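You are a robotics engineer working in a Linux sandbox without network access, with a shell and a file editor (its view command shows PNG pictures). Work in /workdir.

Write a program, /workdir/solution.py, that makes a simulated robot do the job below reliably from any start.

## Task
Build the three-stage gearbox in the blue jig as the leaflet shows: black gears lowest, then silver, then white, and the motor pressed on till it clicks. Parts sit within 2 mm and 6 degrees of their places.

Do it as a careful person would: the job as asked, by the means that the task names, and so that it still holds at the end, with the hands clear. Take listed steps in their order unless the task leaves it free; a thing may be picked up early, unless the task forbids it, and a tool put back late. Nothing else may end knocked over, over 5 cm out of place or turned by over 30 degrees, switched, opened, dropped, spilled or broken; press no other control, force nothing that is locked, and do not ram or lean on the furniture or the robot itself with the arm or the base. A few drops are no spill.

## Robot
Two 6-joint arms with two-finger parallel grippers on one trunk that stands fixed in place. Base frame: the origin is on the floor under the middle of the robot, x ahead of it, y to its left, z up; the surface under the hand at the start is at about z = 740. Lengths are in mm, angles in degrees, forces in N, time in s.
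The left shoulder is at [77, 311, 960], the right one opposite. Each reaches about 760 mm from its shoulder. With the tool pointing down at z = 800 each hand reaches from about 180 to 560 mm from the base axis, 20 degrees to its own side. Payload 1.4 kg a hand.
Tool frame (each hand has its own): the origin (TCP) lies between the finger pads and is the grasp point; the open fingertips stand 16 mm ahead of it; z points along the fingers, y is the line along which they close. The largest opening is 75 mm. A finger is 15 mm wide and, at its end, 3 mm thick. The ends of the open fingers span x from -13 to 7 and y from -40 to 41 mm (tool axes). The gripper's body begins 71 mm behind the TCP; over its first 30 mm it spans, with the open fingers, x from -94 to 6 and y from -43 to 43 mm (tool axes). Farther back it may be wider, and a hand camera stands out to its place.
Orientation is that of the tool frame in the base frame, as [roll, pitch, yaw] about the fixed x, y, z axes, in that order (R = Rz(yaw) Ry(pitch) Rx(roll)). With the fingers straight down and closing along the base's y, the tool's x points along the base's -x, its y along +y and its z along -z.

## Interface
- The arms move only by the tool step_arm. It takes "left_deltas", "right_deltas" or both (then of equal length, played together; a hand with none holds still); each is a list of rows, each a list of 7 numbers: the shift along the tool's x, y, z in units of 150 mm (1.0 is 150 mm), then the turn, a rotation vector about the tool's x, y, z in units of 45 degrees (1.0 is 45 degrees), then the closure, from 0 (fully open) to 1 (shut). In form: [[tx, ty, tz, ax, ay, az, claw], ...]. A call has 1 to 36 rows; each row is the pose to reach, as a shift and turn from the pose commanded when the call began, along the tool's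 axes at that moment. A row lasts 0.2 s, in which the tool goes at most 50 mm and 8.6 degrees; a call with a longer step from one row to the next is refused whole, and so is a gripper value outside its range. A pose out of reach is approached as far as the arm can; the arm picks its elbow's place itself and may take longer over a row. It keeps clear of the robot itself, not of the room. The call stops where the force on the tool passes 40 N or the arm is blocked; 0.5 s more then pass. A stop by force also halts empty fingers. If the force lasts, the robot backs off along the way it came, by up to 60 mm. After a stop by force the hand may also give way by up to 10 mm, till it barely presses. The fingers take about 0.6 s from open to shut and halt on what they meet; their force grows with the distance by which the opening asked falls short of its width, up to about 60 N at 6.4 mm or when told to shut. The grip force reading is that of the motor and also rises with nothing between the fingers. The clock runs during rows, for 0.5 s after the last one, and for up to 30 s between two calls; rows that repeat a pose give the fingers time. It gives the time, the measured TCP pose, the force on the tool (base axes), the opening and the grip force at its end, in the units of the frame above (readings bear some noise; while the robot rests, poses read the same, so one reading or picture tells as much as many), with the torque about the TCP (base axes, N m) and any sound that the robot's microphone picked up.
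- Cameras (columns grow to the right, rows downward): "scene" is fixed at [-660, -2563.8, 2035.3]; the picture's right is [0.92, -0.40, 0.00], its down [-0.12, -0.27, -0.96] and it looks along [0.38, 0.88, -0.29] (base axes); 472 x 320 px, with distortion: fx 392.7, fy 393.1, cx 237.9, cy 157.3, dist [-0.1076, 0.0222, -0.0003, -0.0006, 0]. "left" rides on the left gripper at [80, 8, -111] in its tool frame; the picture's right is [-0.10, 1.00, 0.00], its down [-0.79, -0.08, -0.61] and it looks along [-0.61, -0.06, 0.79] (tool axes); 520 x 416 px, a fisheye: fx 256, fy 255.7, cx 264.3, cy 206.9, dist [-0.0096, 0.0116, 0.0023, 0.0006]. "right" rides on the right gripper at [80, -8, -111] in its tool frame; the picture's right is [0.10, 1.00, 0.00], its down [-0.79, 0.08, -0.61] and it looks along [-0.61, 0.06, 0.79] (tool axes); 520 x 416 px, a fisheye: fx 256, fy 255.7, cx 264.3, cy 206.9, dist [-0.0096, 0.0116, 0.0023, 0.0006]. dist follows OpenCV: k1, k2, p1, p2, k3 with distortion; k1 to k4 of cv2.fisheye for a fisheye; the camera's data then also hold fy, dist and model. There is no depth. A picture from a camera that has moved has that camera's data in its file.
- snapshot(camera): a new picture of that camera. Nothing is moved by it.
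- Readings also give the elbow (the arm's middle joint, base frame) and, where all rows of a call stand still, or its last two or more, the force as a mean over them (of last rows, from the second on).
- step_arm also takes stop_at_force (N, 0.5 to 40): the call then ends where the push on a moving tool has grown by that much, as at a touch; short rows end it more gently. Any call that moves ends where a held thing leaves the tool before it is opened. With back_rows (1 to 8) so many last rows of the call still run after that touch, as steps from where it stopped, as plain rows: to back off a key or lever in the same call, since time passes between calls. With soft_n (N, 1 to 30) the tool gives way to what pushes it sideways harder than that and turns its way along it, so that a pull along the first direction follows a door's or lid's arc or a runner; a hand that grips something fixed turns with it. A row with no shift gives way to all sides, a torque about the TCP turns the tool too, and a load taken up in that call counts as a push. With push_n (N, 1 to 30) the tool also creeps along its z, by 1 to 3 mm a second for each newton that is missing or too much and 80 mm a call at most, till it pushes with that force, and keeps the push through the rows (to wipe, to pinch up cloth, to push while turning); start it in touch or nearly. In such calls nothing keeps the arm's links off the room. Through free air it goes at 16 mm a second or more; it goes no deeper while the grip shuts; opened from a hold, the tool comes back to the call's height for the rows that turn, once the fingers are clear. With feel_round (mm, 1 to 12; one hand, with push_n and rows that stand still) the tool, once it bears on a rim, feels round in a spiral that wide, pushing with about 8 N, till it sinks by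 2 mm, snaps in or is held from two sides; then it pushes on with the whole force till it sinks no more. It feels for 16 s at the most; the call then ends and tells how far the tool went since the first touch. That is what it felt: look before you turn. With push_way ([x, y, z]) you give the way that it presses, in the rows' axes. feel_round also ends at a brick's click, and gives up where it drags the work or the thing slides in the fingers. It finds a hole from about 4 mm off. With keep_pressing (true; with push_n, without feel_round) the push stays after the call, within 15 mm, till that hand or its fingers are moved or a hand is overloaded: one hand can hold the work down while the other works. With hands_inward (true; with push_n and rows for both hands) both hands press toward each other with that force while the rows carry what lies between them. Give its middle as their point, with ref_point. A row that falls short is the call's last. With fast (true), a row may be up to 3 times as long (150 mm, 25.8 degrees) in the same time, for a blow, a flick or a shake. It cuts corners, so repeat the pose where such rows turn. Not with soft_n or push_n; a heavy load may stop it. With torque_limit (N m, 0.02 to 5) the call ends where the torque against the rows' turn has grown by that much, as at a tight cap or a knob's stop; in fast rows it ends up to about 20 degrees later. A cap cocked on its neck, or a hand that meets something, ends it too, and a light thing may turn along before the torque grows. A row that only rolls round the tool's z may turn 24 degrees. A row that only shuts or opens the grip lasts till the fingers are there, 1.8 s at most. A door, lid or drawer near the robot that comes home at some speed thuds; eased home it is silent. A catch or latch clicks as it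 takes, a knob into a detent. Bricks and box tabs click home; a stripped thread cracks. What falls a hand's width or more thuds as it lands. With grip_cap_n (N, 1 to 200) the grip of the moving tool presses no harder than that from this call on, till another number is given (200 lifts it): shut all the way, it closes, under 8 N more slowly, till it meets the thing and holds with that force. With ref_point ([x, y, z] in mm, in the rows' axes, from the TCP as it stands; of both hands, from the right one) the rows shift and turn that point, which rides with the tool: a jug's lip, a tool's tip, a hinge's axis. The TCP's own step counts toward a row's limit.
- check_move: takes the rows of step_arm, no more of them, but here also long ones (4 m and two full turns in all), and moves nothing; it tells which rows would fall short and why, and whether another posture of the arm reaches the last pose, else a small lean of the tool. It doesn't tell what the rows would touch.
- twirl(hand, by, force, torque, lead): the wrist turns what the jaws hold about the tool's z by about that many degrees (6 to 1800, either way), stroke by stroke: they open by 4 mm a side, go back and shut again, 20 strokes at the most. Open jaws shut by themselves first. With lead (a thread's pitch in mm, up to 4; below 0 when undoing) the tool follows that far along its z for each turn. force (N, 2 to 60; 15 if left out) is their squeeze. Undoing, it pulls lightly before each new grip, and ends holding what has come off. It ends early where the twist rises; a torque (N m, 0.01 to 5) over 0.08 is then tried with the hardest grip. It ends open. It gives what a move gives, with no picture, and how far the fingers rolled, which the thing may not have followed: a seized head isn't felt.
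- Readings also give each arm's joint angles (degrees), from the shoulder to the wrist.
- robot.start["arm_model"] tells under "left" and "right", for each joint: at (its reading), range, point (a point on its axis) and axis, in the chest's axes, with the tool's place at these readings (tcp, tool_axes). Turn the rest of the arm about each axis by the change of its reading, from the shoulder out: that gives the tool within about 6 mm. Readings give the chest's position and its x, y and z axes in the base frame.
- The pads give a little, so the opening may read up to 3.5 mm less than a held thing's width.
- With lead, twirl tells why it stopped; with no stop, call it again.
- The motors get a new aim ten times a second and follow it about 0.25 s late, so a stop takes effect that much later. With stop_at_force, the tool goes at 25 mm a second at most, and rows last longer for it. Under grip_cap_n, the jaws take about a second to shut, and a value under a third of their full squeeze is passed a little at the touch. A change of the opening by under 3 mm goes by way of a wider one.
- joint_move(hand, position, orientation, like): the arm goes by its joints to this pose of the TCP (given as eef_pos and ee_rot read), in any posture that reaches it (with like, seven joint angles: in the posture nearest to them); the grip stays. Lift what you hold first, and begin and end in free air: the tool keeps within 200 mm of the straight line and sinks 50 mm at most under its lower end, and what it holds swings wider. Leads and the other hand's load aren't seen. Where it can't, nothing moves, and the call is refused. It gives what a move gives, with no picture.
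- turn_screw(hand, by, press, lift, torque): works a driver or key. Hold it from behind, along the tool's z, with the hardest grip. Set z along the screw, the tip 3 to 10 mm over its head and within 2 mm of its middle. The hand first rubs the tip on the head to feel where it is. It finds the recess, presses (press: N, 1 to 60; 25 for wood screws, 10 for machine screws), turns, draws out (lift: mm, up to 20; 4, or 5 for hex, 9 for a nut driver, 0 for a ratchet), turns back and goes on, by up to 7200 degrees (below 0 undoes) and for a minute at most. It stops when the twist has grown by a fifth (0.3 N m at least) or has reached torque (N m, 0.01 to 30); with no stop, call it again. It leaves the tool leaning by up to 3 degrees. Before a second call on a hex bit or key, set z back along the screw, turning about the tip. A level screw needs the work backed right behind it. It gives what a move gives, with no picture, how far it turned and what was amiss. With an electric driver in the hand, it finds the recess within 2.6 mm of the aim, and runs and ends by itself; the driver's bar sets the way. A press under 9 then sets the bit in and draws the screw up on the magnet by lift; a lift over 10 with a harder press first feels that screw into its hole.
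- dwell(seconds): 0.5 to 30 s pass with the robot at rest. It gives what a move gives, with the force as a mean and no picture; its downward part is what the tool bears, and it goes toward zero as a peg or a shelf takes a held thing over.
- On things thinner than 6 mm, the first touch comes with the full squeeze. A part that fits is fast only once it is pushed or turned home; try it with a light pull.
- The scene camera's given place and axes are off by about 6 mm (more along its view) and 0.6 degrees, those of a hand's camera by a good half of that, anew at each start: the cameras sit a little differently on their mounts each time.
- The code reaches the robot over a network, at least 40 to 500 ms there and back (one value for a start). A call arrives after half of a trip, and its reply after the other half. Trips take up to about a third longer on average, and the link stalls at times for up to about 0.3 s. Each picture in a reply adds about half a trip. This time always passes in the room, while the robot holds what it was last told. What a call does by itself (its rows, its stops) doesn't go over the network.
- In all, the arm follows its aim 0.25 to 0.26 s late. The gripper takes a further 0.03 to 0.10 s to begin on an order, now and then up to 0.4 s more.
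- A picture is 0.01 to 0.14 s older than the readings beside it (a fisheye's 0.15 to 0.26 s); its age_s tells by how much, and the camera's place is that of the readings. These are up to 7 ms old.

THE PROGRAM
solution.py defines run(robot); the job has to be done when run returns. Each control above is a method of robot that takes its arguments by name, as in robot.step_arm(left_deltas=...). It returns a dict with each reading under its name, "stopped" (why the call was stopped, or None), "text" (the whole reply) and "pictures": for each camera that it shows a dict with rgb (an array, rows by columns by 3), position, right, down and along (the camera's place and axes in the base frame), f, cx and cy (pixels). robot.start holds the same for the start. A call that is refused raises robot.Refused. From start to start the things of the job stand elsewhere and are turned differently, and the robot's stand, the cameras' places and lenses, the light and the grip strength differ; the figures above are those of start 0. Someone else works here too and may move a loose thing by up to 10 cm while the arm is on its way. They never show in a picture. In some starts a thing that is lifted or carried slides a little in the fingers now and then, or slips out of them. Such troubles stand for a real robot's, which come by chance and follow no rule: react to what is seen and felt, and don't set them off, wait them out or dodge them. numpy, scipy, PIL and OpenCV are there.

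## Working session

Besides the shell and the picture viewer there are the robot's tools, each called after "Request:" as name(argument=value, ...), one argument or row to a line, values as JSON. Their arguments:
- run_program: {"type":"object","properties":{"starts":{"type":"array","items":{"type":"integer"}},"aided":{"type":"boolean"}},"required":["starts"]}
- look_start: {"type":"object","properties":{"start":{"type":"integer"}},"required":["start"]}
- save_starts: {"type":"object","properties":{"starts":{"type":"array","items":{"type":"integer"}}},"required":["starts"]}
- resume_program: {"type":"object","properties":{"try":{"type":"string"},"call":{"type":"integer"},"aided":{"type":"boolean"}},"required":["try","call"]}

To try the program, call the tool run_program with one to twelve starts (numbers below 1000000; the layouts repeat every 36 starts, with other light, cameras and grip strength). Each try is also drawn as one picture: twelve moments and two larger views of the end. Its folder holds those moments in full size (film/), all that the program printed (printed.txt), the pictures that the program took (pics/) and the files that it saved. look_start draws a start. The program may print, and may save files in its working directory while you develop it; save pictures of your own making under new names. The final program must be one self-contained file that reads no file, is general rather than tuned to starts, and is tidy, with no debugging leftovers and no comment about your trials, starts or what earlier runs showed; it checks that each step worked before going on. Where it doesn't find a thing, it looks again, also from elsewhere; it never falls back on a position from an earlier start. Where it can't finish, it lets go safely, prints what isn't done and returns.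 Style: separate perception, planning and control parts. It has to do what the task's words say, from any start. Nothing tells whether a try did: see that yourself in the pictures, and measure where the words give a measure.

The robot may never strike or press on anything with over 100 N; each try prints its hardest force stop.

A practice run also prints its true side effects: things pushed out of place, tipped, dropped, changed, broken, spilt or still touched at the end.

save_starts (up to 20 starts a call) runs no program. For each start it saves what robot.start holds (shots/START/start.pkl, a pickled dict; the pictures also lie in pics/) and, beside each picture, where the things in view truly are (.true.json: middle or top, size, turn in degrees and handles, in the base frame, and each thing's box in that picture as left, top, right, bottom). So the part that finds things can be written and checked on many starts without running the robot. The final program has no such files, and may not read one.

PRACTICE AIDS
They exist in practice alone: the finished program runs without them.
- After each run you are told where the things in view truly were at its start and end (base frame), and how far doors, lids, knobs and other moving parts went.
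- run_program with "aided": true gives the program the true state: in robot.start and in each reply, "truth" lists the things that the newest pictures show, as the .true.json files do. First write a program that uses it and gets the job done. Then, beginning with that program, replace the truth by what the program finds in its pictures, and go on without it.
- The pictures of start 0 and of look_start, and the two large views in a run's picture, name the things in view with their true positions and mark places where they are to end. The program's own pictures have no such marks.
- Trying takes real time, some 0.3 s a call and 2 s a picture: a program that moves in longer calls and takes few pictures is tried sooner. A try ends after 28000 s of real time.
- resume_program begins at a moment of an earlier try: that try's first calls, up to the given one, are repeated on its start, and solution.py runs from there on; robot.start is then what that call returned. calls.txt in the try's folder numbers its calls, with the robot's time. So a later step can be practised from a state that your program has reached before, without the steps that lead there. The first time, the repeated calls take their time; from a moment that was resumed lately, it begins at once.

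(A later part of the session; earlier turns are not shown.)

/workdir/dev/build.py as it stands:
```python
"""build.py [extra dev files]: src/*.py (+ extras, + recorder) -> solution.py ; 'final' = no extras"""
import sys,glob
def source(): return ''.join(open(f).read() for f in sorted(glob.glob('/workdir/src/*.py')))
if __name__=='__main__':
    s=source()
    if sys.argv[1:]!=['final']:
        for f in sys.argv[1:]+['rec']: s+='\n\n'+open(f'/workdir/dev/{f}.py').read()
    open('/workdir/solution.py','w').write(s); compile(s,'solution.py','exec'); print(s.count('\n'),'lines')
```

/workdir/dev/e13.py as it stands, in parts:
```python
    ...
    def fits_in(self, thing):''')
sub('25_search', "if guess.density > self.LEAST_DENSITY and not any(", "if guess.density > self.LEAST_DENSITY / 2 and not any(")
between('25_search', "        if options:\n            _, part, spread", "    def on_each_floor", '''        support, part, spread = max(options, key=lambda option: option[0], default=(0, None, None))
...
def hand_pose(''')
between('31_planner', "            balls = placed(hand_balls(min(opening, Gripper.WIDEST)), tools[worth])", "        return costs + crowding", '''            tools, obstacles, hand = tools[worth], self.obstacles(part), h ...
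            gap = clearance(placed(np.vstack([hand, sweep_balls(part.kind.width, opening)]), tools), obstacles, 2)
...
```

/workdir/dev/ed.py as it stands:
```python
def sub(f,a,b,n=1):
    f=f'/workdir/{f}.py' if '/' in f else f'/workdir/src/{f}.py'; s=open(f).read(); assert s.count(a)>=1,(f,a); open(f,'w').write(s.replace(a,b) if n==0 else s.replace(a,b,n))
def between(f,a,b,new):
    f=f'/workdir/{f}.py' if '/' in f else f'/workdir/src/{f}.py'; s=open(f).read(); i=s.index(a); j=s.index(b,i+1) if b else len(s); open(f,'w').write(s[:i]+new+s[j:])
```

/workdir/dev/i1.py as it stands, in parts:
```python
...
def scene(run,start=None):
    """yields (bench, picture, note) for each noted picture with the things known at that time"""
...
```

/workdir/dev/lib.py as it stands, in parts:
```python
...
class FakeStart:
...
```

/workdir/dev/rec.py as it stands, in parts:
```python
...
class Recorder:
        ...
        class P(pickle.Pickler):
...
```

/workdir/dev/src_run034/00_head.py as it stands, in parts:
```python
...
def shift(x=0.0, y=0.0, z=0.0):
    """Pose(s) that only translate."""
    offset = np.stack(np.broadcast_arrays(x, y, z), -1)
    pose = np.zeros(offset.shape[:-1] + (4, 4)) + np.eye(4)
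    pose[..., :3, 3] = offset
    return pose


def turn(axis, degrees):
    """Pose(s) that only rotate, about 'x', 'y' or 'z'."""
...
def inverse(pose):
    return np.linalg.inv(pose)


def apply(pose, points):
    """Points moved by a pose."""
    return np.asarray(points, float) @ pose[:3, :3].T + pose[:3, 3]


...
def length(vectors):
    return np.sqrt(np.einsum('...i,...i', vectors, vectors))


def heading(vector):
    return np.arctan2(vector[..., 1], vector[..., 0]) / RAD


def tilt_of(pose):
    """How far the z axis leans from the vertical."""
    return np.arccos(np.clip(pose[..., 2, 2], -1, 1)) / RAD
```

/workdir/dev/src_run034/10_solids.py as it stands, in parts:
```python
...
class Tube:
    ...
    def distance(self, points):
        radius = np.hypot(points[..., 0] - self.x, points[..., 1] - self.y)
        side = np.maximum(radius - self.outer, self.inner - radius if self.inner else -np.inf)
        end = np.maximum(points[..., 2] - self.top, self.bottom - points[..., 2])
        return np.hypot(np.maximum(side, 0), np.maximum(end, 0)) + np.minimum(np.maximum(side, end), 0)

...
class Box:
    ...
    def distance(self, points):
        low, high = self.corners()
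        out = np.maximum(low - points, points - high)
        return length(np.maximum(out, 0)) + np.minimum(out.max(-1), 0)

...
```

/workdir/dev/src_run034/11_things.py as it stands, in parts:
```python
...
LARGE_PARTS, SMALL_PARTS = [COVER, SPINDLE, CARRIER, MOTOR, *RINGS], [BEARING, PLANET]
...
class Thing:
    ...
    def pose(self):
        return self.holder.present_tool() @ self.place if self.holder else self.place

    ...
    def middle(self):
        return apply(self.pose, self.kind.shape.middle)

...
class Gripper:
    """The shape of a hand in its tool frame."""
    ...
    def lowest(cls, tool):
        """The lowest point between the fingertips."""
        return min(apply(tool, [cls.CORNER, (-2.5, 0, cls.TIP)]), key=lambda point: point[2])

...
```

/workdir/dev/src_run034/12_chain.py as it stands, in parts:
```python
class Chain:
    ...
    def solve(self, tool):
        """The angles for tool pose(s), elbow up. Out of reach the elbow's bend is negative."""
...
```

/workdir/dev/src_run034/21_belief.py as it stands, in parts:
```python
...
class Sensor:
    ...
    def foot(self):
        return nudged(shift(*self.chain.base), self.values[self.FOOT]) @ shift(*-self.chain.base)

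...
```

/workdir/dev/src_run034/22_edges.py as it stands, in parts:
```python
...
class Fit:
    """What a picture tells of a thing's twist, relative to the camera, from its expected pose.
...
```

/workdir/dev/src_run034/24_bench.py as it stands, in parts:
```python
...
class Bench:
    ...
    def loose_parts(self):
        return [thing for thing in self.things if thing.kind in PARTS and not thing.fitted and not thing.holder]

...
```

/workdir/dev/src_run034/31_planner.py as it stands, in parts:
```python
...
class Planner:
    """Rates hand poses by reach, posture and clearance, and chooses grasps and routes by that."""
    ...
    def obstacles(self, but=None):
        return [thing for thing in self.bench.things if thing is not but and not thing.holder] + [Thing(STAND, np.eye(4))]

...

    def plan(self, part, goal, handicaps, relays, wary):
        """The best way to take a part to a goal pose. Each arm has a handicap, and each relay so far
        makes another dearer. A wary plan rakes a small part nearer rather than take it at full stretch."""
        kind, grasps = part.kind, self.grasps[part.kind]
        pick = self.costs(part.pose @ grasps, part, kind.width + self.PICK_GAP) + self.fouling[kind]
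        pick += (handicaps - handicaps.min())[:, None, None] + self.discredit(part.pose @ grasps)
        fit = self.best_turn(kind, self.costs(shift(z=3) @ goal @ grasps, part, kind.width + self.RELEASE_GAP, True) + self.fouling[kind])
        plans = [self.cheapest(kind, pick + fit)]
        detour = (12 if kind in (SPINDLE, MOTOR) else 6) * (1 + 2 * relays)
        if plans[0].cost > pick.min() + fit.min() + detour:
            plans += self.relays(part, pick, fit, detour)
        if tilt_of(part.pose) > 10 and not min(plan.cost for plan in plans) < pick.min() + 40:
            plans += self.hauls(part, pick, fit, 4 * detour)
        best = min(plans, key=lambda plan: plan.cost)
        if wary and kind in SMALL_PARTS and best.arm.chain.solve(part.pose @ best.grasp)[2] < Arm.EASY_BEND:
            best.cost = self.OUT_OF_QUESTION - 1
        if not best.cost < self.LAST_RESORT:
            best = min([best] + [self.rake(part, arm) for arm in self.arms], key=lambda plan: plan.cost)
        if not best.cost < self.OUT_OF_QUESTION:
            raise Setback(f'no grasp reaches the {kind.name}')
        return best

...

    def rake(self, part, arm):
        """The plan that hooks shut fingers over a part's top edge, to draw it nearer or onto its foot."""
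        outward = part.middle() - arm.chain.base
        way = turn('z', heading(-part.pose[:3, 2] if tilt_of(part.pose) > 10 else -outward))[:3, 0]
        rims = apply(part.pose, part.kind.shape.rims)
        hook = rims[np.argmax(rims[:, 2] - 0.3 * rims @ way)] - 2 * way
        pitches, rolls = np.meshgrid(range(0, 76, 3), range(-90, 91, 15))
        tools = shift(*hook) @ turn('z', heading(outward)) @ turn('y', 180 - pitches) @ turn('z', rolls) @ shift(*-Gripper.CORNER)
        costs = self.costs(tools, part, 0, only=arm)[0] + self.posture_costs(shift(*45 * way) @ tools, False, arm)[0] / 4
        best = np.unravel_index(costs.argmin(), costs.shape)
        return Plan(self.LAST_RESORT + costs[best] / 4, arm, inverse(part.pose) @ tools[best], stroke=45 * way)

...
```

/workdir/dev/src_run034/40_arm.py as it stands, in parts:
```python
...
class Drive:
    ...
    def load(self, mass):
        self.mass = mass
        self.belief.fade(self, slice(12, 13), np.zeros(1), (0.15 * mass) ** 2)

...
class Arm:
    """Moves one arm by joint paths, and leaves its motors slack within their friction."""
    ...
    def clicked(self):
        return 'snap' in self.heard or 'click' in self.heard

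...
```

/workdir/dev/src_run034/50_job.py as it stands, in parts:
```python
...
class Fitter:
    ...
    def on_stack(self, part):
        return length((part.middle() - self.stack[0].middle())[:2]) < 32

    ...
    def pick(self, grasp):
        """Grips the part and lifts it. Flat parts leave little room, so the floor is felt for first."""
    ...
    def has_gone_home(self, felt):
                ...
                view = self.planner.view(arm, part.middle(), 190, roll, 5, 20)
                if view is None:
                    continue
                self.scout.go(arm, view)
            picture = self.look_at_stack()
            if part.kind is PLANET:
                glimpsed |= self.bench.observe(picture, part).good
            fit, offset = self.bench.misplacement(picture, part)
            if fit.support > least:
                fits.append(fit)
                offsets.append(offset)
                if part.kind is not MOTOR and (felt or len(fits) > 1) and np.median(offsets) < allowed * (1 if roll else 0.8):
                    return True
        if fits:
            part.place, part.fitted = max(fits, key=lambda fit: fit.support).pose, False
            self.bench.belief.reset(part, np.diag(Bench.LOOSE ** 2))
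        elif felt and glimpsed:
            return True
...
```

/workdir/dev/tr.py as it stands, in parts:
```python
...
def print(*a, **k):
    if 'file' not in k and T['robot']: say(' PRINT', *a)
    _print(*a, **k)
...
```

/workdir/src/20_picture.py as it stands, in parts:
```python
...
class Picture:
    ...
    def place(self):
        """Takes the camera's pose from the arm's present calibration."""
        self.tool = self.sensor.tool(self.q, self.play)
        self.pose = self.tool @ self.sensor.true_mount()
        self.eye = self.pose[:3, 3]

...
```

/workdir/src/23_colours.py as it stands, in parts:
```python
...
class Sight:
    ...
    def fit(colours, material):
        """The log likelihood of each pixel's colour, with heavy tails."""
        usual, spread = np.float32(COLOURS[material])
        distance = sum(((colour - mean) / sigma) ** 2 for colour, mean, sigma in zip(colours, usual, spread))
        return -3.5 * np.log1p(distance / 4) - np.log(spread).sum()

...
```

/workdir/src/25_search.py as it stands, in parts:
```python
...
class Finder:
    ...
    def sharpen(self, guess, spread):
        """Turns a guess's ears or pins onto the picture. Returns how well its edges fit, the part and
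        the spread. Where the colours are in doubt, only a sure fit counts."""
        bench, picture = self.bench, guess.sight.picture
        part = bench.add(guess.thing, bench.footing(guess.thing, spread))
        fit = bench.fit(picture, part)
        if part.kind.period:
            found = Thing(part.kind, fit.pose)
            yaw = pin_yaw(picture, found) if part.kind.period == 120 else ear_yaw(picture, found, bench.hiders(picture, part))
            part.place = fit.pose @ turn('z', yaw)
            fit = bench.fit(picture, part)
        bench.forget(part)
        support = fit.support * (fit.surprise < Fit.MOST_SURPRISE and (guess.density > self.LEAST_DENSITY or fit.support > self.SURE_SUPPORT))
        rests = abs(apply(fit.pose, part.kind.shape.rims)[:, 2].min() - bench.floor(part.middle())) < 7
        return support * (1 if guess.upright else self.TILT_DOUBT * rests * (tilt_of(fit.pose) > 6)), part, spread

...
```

```bash
cd /workdir && cat src/12_chain.py | sed -n 1,77p; python3 - <<'EOF'
import pickle
st=pickle.load(open('/workdir/runs/034_start153/rec.pkl','rb'))[0]
print(st['arm_model']['right']['range'])
EOF
```

```text
class Chain:
    """One arm's kinematics, from the robot's own description of it.

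    The six angles are the swing, the upper arm's lean from the vertical, the bend of the elbow,
    the wrist's pitch and yaw, and the tool's roll; they mean the same for both arms.
    """
    JOINTS = [0, 1, 3, 4, 5, 6]
    AXES = 'zyyyxz'

    def __init__(self, model, chest):
        points = np.array(model['point'])[self.JOINTS] + chest
        axes = np.array(model['axis'])[self.JOINTS]
        tool = shift(*(model['tcp'] + chest))
        tool[:3, :3] = np.array(model['tool_axes']).T
        wrist = points[5] + tool[:3, 2] * ((points[4] - points[5]) @ tool[:3, 2])
        self.base = np.r_[points[0, :2], points[1, 2]]
        self.shoulder = length(points[1] - self.base)
        self.upper, self.fore = length(points[2:4] - points[1:3])
        self.link = length(np.cross(wrist - points[3], axes[3]))
        self.offset = tool[:3, :3].T @ (tool[:3, 3] - wrist)
        self.links = [shift(*self.base), shift(x=self.shoulder), shift(z=self.upper),
                      shift(z=self.fore), shift(z=self.link), np.eye(4)]
        angles = self.solve(tool)
        self.sign = np.sign((self.axes(angles)[0] * axes).sum(1))
        self.zero = np.array(model['at'])[self.JOINTS] - self.sign * angles
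        ends = self.sign * (np.array(model['range'])[self.JOINTS].T - self.zero)
        self.low, self.high = ends.min(0), ends.max(0)

    def angles(self, reading):
        return self.sign * (np.array(reading)[self.JOINTS] - self.zero)

    def frames(self, q):
        """The poses of the six links and of the tool, for one or many sets of angles."""
        out = [np.eye(4)]
        for j, (link, axis) in enumerate(zip(self.links, self.AXES)):
            out.append(out[-1] @ link @ turn(axis, np.asarray(q)[..., j]))
        return out[1:] + [out[-1] @ shift(*self.offset)]

    def tool(self, q):
        return self.frames(q)[-1]

    def axes(self, q):
        """The direction of each joint's axis, and a point on it."""
        frames = self.frames(q)[:6]
        return (np.array([f[:3, 'xyz'.index(a)] for f, a in zip(frames, self.AXES)]),
                np.array([f[:3, 3] for f in frames]))

    def jacobian(self, q, point):
        """The twist about a point for one degree of each joint."""
        axes, origins = self.axes(q)
        return np.vstack([np.cross(axes, point - origins).T * RAD, axes.T])

    def solve(self, tool):
        """The angles for tool pose(s), elbow up. Out of reach the elbow's bend is negative."""
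        wrist = tool[..., :3, 3] - tool[..., :3, :3] @ self.offset - self.base
        swing = heading(wrist)
        local = turn('z', -swing)[..., :3, :3] @ tool[..., :3, :3]
        pitch = np.arctan2(local[..., 0, 2], local[..., 2, 2]) % (2 * np.pi)
        out = length(wrist[..., :2]) - self.shoulder - self.link * np.sin(pitch)
        up = wrist[..., 2] - self.link * np.cos(pitch)
        cosine = (out ** 2 + up ** 2 - self.upper ** 2 - self.fore ** 2) / (2 * self.upper * self.fore)
        bend = np.arccos(np.clip(cosine, -1, 1))
        lean = np.arctan2(out, up) - np.arctan2(self.fore * np.sin(bend), self.upper + self.fore * np.cos(bend))
        yaw = -np.arcsin(np.clip(local[..., 1, 2], -1, 1))
        roll = np.arctan2(local[..., 1, 0], local[..., 1, 1])
        bend_or_lack = bend - np.sqrt(2 * np.maximum(cosine - 1, 0))
        return np.stack([swing * RAD, lean, bend_or_lack, pitch - lean - bend, yaw, roll], -1) / RAD

    def within(self, q):
        """The nearest angles that keep well away from all limits."""
        return np.clip(q, np.maximum(self.low, (-180, -180, 6, -180, -180, -180)) + 8, self.high - 8)

    def margin(self, q):
        """How far the angles are from the nearest limit, a straight elbow counted as one."""
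        return np.minimum(np.minimum(q - self.low, self.high - q).min(-1), q[..., 2] - 4)
[[-148.0, 173.0], [-88.0, 118.0], [0.0, 0.0], [2.0, 175.0], [-88.0, 88.0], [2.0, 178.0], [-118.0, 118.0]]
```

```bash
cd /workdir && awk '/STEP 14 /,/STEP 17 /' runs/034_start158/trace.txt | grep -v "see [a-z_]* \(jig\|silver ring\|carrier\)\|settle\|held\|hover" | cut -c1-170 | head -90; grep -h "SEAT.*\(ring\|cover\)" runs/03[34]_*/trace.txt | grep -v "_153" | sed 's/.*SEAT [a-z ]*//' | tr -d '[]' | awk '{split($1,a,"/"); if (a[1]>0.45) print $4}' | sort -n | awk '{v[NR]=$1} END {print NR, v[1],v[2],v[3],v[4],v[5],v[6],v[7],v[8],v[9],v[10],v[11],v[12],v[13],v[14],v[15],v[16],v[17],v[18],v[19],v[20], v[int(NR/2)], v[NR]}'
```

```text
 485 == STEP 14 white planet 1 clock 936 cpu 45 []
 485   plan planet 0.93 [ 392.4 -323.8  744. ] yaw 0.0 tilt 0.0 right pitch 15 cost 3.4  
 488      see inspect planet 0.68/6  [ 389.2 -326.9  744. ] yaw 0.0 tilt 0.0 TRUE wh [389.0, -326.0] z744 yaw 1 tilt 0
 488   plan planet 1.11 [ 389.2 -326.9  744. ] yaw 0.0 tilt 0.0 right pitch 8 cost 20.5  
 492      see pick planet 0.78/3  [ 390.4 -326.6  743.9] yaw 0.0 tilt 0.0 TRUE wh [389.0, -326.0] z744 yaw 1 tilt 0
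 494     dip 13.1 -> 2.9 [ 396.02 -326.67  767.71] lack -0.08
 495     dip 7.0 -> -0.1 [ 396.16 -326.85  767.79] lack -0.08
 496     dip 7.0 -> 0.1 [ 396.19 -326.86  767.74] lack -0.08
 497     dip 10.0 -> 0.2 [ 396.33 -326.58  767.51] lack -0.08
 498     dip 14.0 -> 0.5 [ 396.62 -326.34  767.04] lack -0.08
 499     dip 18.0 -> 0.5 [ 396.61 -327.24  766.5 ] lack -0.08
 499  PRINT The white planet 1 is tried again: the fingers do not get down to the floor.
 499  RECOVER {'regrip': True} False
 500     grip 29.0 -> 29.3 [ 396.61 -327.24  766.5 ]
 504   plan planet 1.14 [ 539.4 -231.   740. ] yaw 0.0 tilt 0.0 right pitch 15 cost 0.7  
 507      see inspect planet 0.87/1  [ 540.9 -232.9  740. ] yaw -0.0 tilt 0.0 TRUE wh [541.0, -235.0] z740 yaw 7 tilt 0
 507   plan planet 1.27 [ 540.9 -232.9  740. ] yaw -0.0 tilt 0.0 right pitch 15 cost 0.7  
 510      see inspect planet 0.71/2  [ 541.6 -234.7  740. ] yaw -0.0 tilt 0.0 TRUE wh [541.0, -235.0] z740 yaw 7 tilt 0
 510   plan planet 1.19 [ 541.6 -234.7  740. ] yaw -0.0 tilt 0.0 right pitch 15 cost 0.7  
 513      see pick planet 0.71/4  [ 541.3 -234.4  740.1] yaw -0.0 tilt 0.0 TRUE wh [541.0, -235.0] z740 yaw 7 tilt 0
 514     dip 14.7 -> 12.0 [ 539.39 -235.09  756.67] lack -0.08
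 515     dip 7.0 -> 0.3 [ 539.24 -234.82  756.4 ] lack -0.08
 515     floor -0.6
 516     grip 8.5 -> 13.4 [ 539.34 -234.82  756.7 ]
 516     take planet tips -0.0
 524     dip 8.3 -> 5.4 [ 0.16 -0.32 -7.35  0.15 -0.23 -0.38] lack -0.08
 526     press 5 [ 1.97  0.11 -0.49  0.44 -1.05 -0.4 ] False
 528     grip 21.0 -> 21.4 [ 489.06 -150.26  853.22]
 531      see has_gone_home planet 0.63/3 
 531    SEAT planet 0.86/0.3 [-2.97 -1.16  4.23 -0.08  2.42 -0.04] [ 491.1 -150.   834.2] yaw -1.9 tilt 0.0 TRUE wh [490.0, -151.0] z834 yaw 15 tilt 0
 531 == STEP 15 white planet 2 clock 1028 cpu 49 []
 531   plan planet 1.19 [ 389.7 -323.2  744. ] yaw 0.0 tilt 0.0 right pitch 17 cost 36.7  
 534      see inspect planet 0.92/1  [ 389.9 -325.5  744. ] yaw 0.0 tilt 0.0 TRUE wh [389.0, -326.0] z744 yaw 1 tilt 0
 534   plan planet 1.20 [ 436.3 -244.   740. ] yaw 0.0 tilt 0.0 right pitch 15 cost 1.2  
 537      see inspect planet 0.87/0  [ 436.1 -245.6  740. ] yaw -0.0 tilt 0.0 TRUE wh [435.0, -246.0] z740 yaw -21 tilt 0
 537   plan planet 1.25 [ 436.1 -245.6  740. ] yaw -0.0 tilt 0.0 right pitch 8 cost 0.7  
 541      see inspect planet 0.75/0  [ 435.6 -246.4  740. ] yaw 0.0 tilt 0.0 TRUE wh [435.0, -246.0] z740 yaw -21 tilt 0
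 541   plan planet 1.17 [ 435.6 -246.4  740. ] yaw 0.0 tilt 0.0 right pitch 8 cost 0.7  
 544      see pick planet 0.55/3  [ 435.5 -246.1  740. ] yaw 0.0 tilt 0.0 TRUE wh [435.0, -246.0] z740 yaw -21 tilt 0
 546     dip 13.7 -> 11.3 [ 434.92 -246.21  756.17] lack -0.08
 547     dip 7.0 -> 0.3 [ 434.7  -246.12  755.86] lack -0.08
 547     floor -0.8
 548     grip 8.5 -> 13.5 [ 434.83 -246.09  756.24]
 548     take planet tips -0.1
 552      see insert planet 0.90/2 
 559     dip 9.3 -> 8.2 [ 0.9   1.06 -5.56  0.51 -0.85 -0.84] lack -0.08
 562     grip 21.0 -> 21.3 [ 466.67 -135.68  856.24]
 565      see has_gone_home planet 0.80/0 
 565      see has_gone_home planet 0.63/2 
 565    SEAT planet 0.74/0.1 [-2.06 -1.32  3.97 -2.36 -0.57  0.05] [ 467.4 -135.2  834.1] yaw 116.0 tilt 0.0 TRUE wh [466.0, -136.0] z834 yaw 27 tilt 0
 565 == STEP 16 white planet 3 clock 1092 cpu 53 []
 565   plan planet 1.62 [ 389.9 -325.5  744. ] yaw 0.0 tilt 0.0 right pitch 17 cost 35.8  
 568      see inspect planet 1.00/0  [ 390.7 -324.9  744. ] yaw -0.0 tilt 0.0 TRUE wh [389.0, -326.0] z744 yaw 1 tilt 0
 568   plan planet 1.41 [ 390.7 -324.9  744. ] yaw -0.0 tilt 0.0 right pitch 17 cost 18.0  
 571      see inspect planet 0.62/1  [ 389.3 -324.8  744. ] yaw -0.0 tilt 0.0 TRUE wh [389.0, -326.0] z744 yaw 1 tilt 0
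 571   plan planet 1.50 [ 389.3 -324.8  744. ] yaw -0.0 tilt 0.0 right pitch 8 cost 25.3  
 575      see pick planet 0.79/6  [ 390.3 -325.1  743.9] yaw -0.0 tilt 0.0 TRUE wh [389.0, -326.0] z744 yaw 1 tilt 0
 577     dip 12.7 -> 2.3 [ 395.83 -326.63  767.78] lack -0.08
 578     dip 7.0 -> -0.2 [ 395.78 -326.64  767.98] lack -0.08
 579     dip 7.0 -> 0.1 [ 395.87 -326.55  767.91] lack -0.08
 580     dip 10.0 -> 0.4 [ 396.16 -326.85  767.55] lack -0.08
 581     dip 14.0 -> 0.3 [ 396.48 -327.26  767.21] lack -0.08
 582     dip 18.0 -> 0.4 [ 396.73 -327.2   766.77] lack -0.08
 582  PRINT The white planet 3 is tried again: the fingers do not get down to the floor.
 582  RECOVER {'regrip': True} False
 583     grip 29.0 -> 29.2 [ 396.73 -327.2   766.77]
 587   plan planet 1.16 [ 389.3 -325.   744. ] yaw 0.0 tilt 0.0 right pitch 17 cost 27.0  
 590      see inspect planet 0.85/1  [ 390.3 -326.9  744. ] yaw 0.0 tilt 0.0 TRUE wh [389.0, -326.0] z744 yaw 1 tilt 0
 590   plan planet 1.24 [ 390.3 -326.9  744. ] yaw 0.0 tilt 0.0 right pitch 17 cost 29.9  
 593      see inspect planet 0.77/0  [ 389.2 -326.   744. ] yaw 0.0 tilt 0.0 TRUE wh [389.0, -326.0] z744 yaw 1 tilt 0
 593   plan planet 1.67 [ 389.2 -326.   744. ] yaw 0.0 tilt 0.0 right pitch 17 cost 25.1  
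 597      see pick planet 0.68/3  [ 390.  -325.9  744. ] yaw -0.0 tilt 0.0 TRUE wh [389.0, -326.0] z744 yaw 1 tilt 0
 599     dip 14.3 -> 3.2 [ 395.6  -333.01  768.07] lack -0.08
 600     dip 7.0 -> -0.4 [ 395.32 -332.73  768.45] lack -0.08
 601     dip 7.0 -> 0.0 [ 395.47 -332.84  768.43] lack -0.08
 602     dip 10.0 -> 0.3 [ 395.76 -333.36  768.09] lack -0.08
 603     dip 14.0 -> 0.3 [ 396.16 -333.73  767.74] lack -0.08
 604     dip 18.0 -> 0.7 [ 396.21 -334.02  767.06] lack -0.08
 604  PRINT The white planet 3 is tried again: the fingers do not get down to the floor.
 604  RECOVER {'regrip': True} False
 605     grip 29.0 -> 29.2 [ 396.21 -334.02  767.06]
 609   plan planet 1.07 [ 389.8 -321.9  744. ] yaw 0.0 tilt 0.0 right pitch 17 cost 32.3  
 612      see inspect planet 0.82/1  [ 390.2 -324.8  744. ] yaw 0.0 tilt 0.0 TRUE wh [389.0, -326.0] z744 yaw 1 tilt 0
 612   plan planet 1.25 [ 390.2 -324.8  744. ] yaw 0.0 tilt 0.0 right pitch 17 cost 25.4  
 615      see inspect planet 0.66/2  [ 389.  -325.4  744. ] yaw -0.0 tilt 0.0 TRUE wh [389.0, -326.0] z744 yaw 1 tilt 0
 615   plan planet 1.18 [ 389.  -325.4  744. ] yaw -0.0 tilt 0.0 right pitch 10 cost 23.0  
 619      see pick planet 0.63/3  [ 390.  -325.5  744. ] yaw -0.0 tilt 0.0 TRUE wh [389.0, -326.0] z744 yaw 1 tilt 0
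 622     dip 14.3 -> 3.3 [ 395.29 -322.03  768.14] lack -0.08
 623     dip 7.0 -> -0.3 [ 395.42 -322.05  768.49] lack -0.08
 624     dip 7.0 -> -0.0 [ 395.32 -322.19  768.51] lack -0.08
133 -18.16 -17.61 -17.26 -17.2 -17.12 -16.32 -16.28 -15.71 -14.29 -13.36 -13.23 -11.11 -10.83 -10.5 -7.14 -5.83 -4.61 -4.18 -2.95 -1.79 0.34 2.75
```

```bash
cd /workdir/dev && python3 - <<'EOF'
from ed import *
sub('50_job',"""            if fit.support > least:
""","""            sunk = part.kind.period and fit.pose[2, 3] < part.pose[2, 3] - 4
            if fit.support > least and not sunk:
""")
sub('50_job',"""to have clicked. A part that shows only faintly counts if it was felt to go in.\"\"\"""","""to have clicked. A part that shows only faintly counts if it was felt to go in. What seems
        sunk below the seat is the part under it.\"\"\"""")
sub('31_planner',"""        if wary and kind in SMALL_PARTS and best.arm.chain.solve(part.pose @ best.grasp)[2] < Arm.EASY_BEND:
""","""        awkward = best.arm.chain.solve(part.pose @ best.grasp)[2] < Arm.EASY_BEND or pick.min() > 15
        if wary and kind in SMALL_PARTS and awkward:
""")
sub('31_planner',"A wary plan rakes a small part nearer rather than take it at full stretch.","A wary plan rakes a small part along rather than take it in a far or tight place.")
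between('31_planner',"    def rake(self, part, arm):","        rims = apply(part.pose",'''    def open_way(self, part, wanted):
        """The heading, near a wanted one, in which a part can be drawn along to where there is room."""
        turns = np.array(sorted(range(-150, 181, 30), key=abs))
        path = [(along, aside, 0) for along in range(4, 66, 2) for aside in np.linspace(-1, 1, 7) * min(3 + along / 2, 22)]
        points = part.middle() + np.einsum('aij,pj->api', turn('z', wanted + turns)[:, :3, :3], path)
        room = np.min([other.kind.shape.distance(apply(inverse(other.pose), points)) for other in self.obstacles(part)], 0)
        return wanted + turns[np.argmin(np.sum(room < 1.5, 1) + abs(turns) / 30)]

    def rake(self, part, arm):
        """The plan that hooks shut fingers over a part's top edge, to draw it nearer, into the open, or onto its foot."""
        outward = part.middle() - arm.chain.base
        way = turn('z', heading(-part.pose[:3, 2]) if tilt_of(part.pose) > 10 else self.open_way(part, heading(-outward)))[:3, 0]
''')
EOF
cat p6.py | head -30; grep -n "def apply" -A4 ../src/00_head.py; grep -n "def distance" -A8 ../src/10_solids.py | head -50
```

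```text
from i1 import *
for n,make in scene('033_start122'):
    if n['call']+1==497:
        b,p=make(); st=load('033_start122')[0]; arms=[Arm(FakeStart(st),k,b.belief) for k in('right','left')]; arms[n['arm']=='left'].sensor=p.sensor; P=Planner(b,arms)
        t=min(b.loose_parts(),key=lambda t:length(t.middle()[:2]-(389,-326))); tray=[u for u in b.things if u.kind is TRAY][0]
        print(apply(inverse(tray.pose),t.middle()))
        for dy in (2,1,0,-1,-2,-4):
            u=Thing(PLANET,shift(0,dy)@t.pose); b.things[b.things.index(t)]=u
            c=P.costs(u.pose@P.grasps[PLANET],u,29)+P.fouling[PLANET]; b.things[b.things.index(u)]=t
            print(dy,[(round(c[a].min(),1),P.PITCHES[np.unravel_index(c[a].argmin(),c[a].shape)[0]],P.ANGLES[np.unravel_index(c[a].argmin(),c[a].shape)[1]]) for a in (0,1)])
        pc=P.posture_costs(t.pose@P.grasps[PLANET],False); np.set_printoptions(precision=0); print(P.ANGLES[[7,8,9,10,11,25,26,27,28,29]]); print(pc[0][:9][:,[7,8,9,10,11,25,26,27,28,29]]); print(pc[1][3:12][:,[7,8,9,10,11,25,26,27,28,29]])
52:def apply(pose, points):
53-    """Points moved by a pose."""
54-    return np.asarray(points, float) @ pose[:3, :3].T + pose[:3, 3]
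55-
56-
49:    def distance(self, points):
50-        radius = np.hypot(points[..., 0] - self.x, points[..., 1] - self.y)
51-        side = np.maximum(radius - self.outer, self.inner - radius if self.inner else -np.inf)
52-        end = np.maximum(points[..., 2] - self.top, self.bottom - points[..., 2])
53-        return np.hypot(np.maximum(side, 0), np.maximum(end, 0)) + np.minimum(np.maximum(side, end), 0)
54-
55-    def rims(self):
56-        """Points round both of its ends."""
57-        circle = turn('z', np.linspace(0, 360, 4 + int(self.outer), endpoint=False))[:, :3, 0] * self.outer
--
102:    def distance(self, points):
103-        low, high = self.corners()
104-        out = np.maximum(low - points, points - high)
105-        return length(np.maximum(out, 0)) + np.minimum(out.max(-1), 0)
106-
107-    def rims(self):
108-        low, high = self.corners()
109-        return np.array(list(itertools.product(*np.linspace(low[:2], high[:2], 5).T, (self.bottom, self.top))))
110-
--
137:    def distance(self, points):
138-        return np.min([p.distance(points) for p in self.pieces], 0)
139-
140-    def outline(self, eye, step):
141-        """Points and tangents of the edges that are seen from the eye."""
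142-        points, tangents, probes = map(np.vstack, zip(*(e for p in self.pieces for e in p.outline(eye, step))))
143-        seen = (self.distance(probes) > -0.1) & (self.cast(eye, points - eye, 0.12)[0] > 1)
144-        return points[seen], tangents[seen]
```

```bash
cd /workdir/dev && python3 - <<'EOF'
from ed import *
sub('50_job',"handicaps, relays, wary)\n","handicaps, relays, wary and not self.on_stack(part))\n")
EOF
cat > p7.py <<'EOF'
from i1 import *
for run,call,xy in (('034_start158',568,(389,-326)),('034_start149',None,(775,-325))):
  for n,make in scene(run):
    if n['call']+1==call or call is None and n['tag']=='inspect' and n['call']>380:
        b,p=make(); st=load(run)[0]; arms=[Arm(FakeStart(st),k,b.belief) for k in('right','left')]; arms[n['arm']=='left'].sensor=p.sensor; P=Planner(b,arms)
        t=min(b.loose_parts(),key=lambda t:length(t.middle()[:2]-xy)); jig=b.things[0]
        for wary in (False,True):
            t0=time.time(); pl=P.plan(t,jig.pose@shift(0,16,94),np.zeros(2),0,wary); print(run,t.middle(),wary,'%.1f'%pl.cost,pl.arm.name,pl.stroke,'pitch %.0f'%(180-tilt_of(t.pose@pl.grasp)),Gripper.lowest(t.pose@pl.grasp),'%.1fs'%(time.time()-t0))
        break
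EOF
python3 p7.py; cd ..; python3 dev/lint.py | grep -v unused; python3 dev/build.py tr
```

```text
034_start158 [ 389.94 -325.48  748.72] False 37.0 right None pitch 8 [ 386.16 -325.48  745.52] 0.3s
034_start158 [ 389.94 -325.48  748.72] True 100.0 right [ 37.12 -25.43   0.  ] pitch 0 [ 381.19 -320.25  753.42] 0.5s
034_start149 [ 764.73 -319.31  744.7 ] False 46.2 right None pitch 50 [ 764.73 -319.31  741.5 ] 1.1s
034_start149 [ 764.73 -319.31  744.7 ] True 104.3 right [-44.98   1.23   0.  ] pitch 57 [ 774.93 -319.37  749.4 ] 1.2s
once: ['run']
attrs: {'stop', 'Refused'}
long: [1355]
2668 lines
```

```bash
cd /workdir/dev && python3 - <<'EOF'
from ed import *
sub('25_search',"""        support = fit.support * (fit.surprise < Fit.MOST_SURPRISE and (guess.density > self.LEAST_DENSITY or fit.support > self.SURE_SUPPORT))
""","""        sure = fit.surprise < Fit.MOST_SURPRISE and (guess.density > self.LEAST_DENSITY or fit.support > self.SURE_SUPPORT)
""")
sub('25_search',"return support * (1 if guess.upright","return fit.support * sure * (1 if guess.upright")
EOF
cd ..; python3 dev/lint.py | grep -v unused; python3 dev/build.py tr; cd dev; timeout 300 python3 i4.py 034_start161 034_start163 034_start153 034_start151 | cut -c1-300
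```

```text
once: ['run']
attrs: {'stop', 'Refused'}
long: []
2668 lines
034_start163 
034_start161 77 cover t61/62 d4; 99 cover t61/62 d3
034_start151 171 spindle t0/0 d7; 235 spindle t69/69 d7; 418 carrier t1/0 d6; 627 carrier t0/0 d5
034_start153 78 cover t0/0 d6; 431 silver ring NONE d7 t176; 484 silver ring NONE d7 t176; 517 silver ring t4/0 d100; 560 silver ring NONE d116 t0; 602 silver ring t18/0 d129; 623 silver ring t1/0 d128; 664 silver ring t5/0 d102; 705 silver ring t0/0 d137; 752 silver ring t3/0 d101; 774 silver ring 
```

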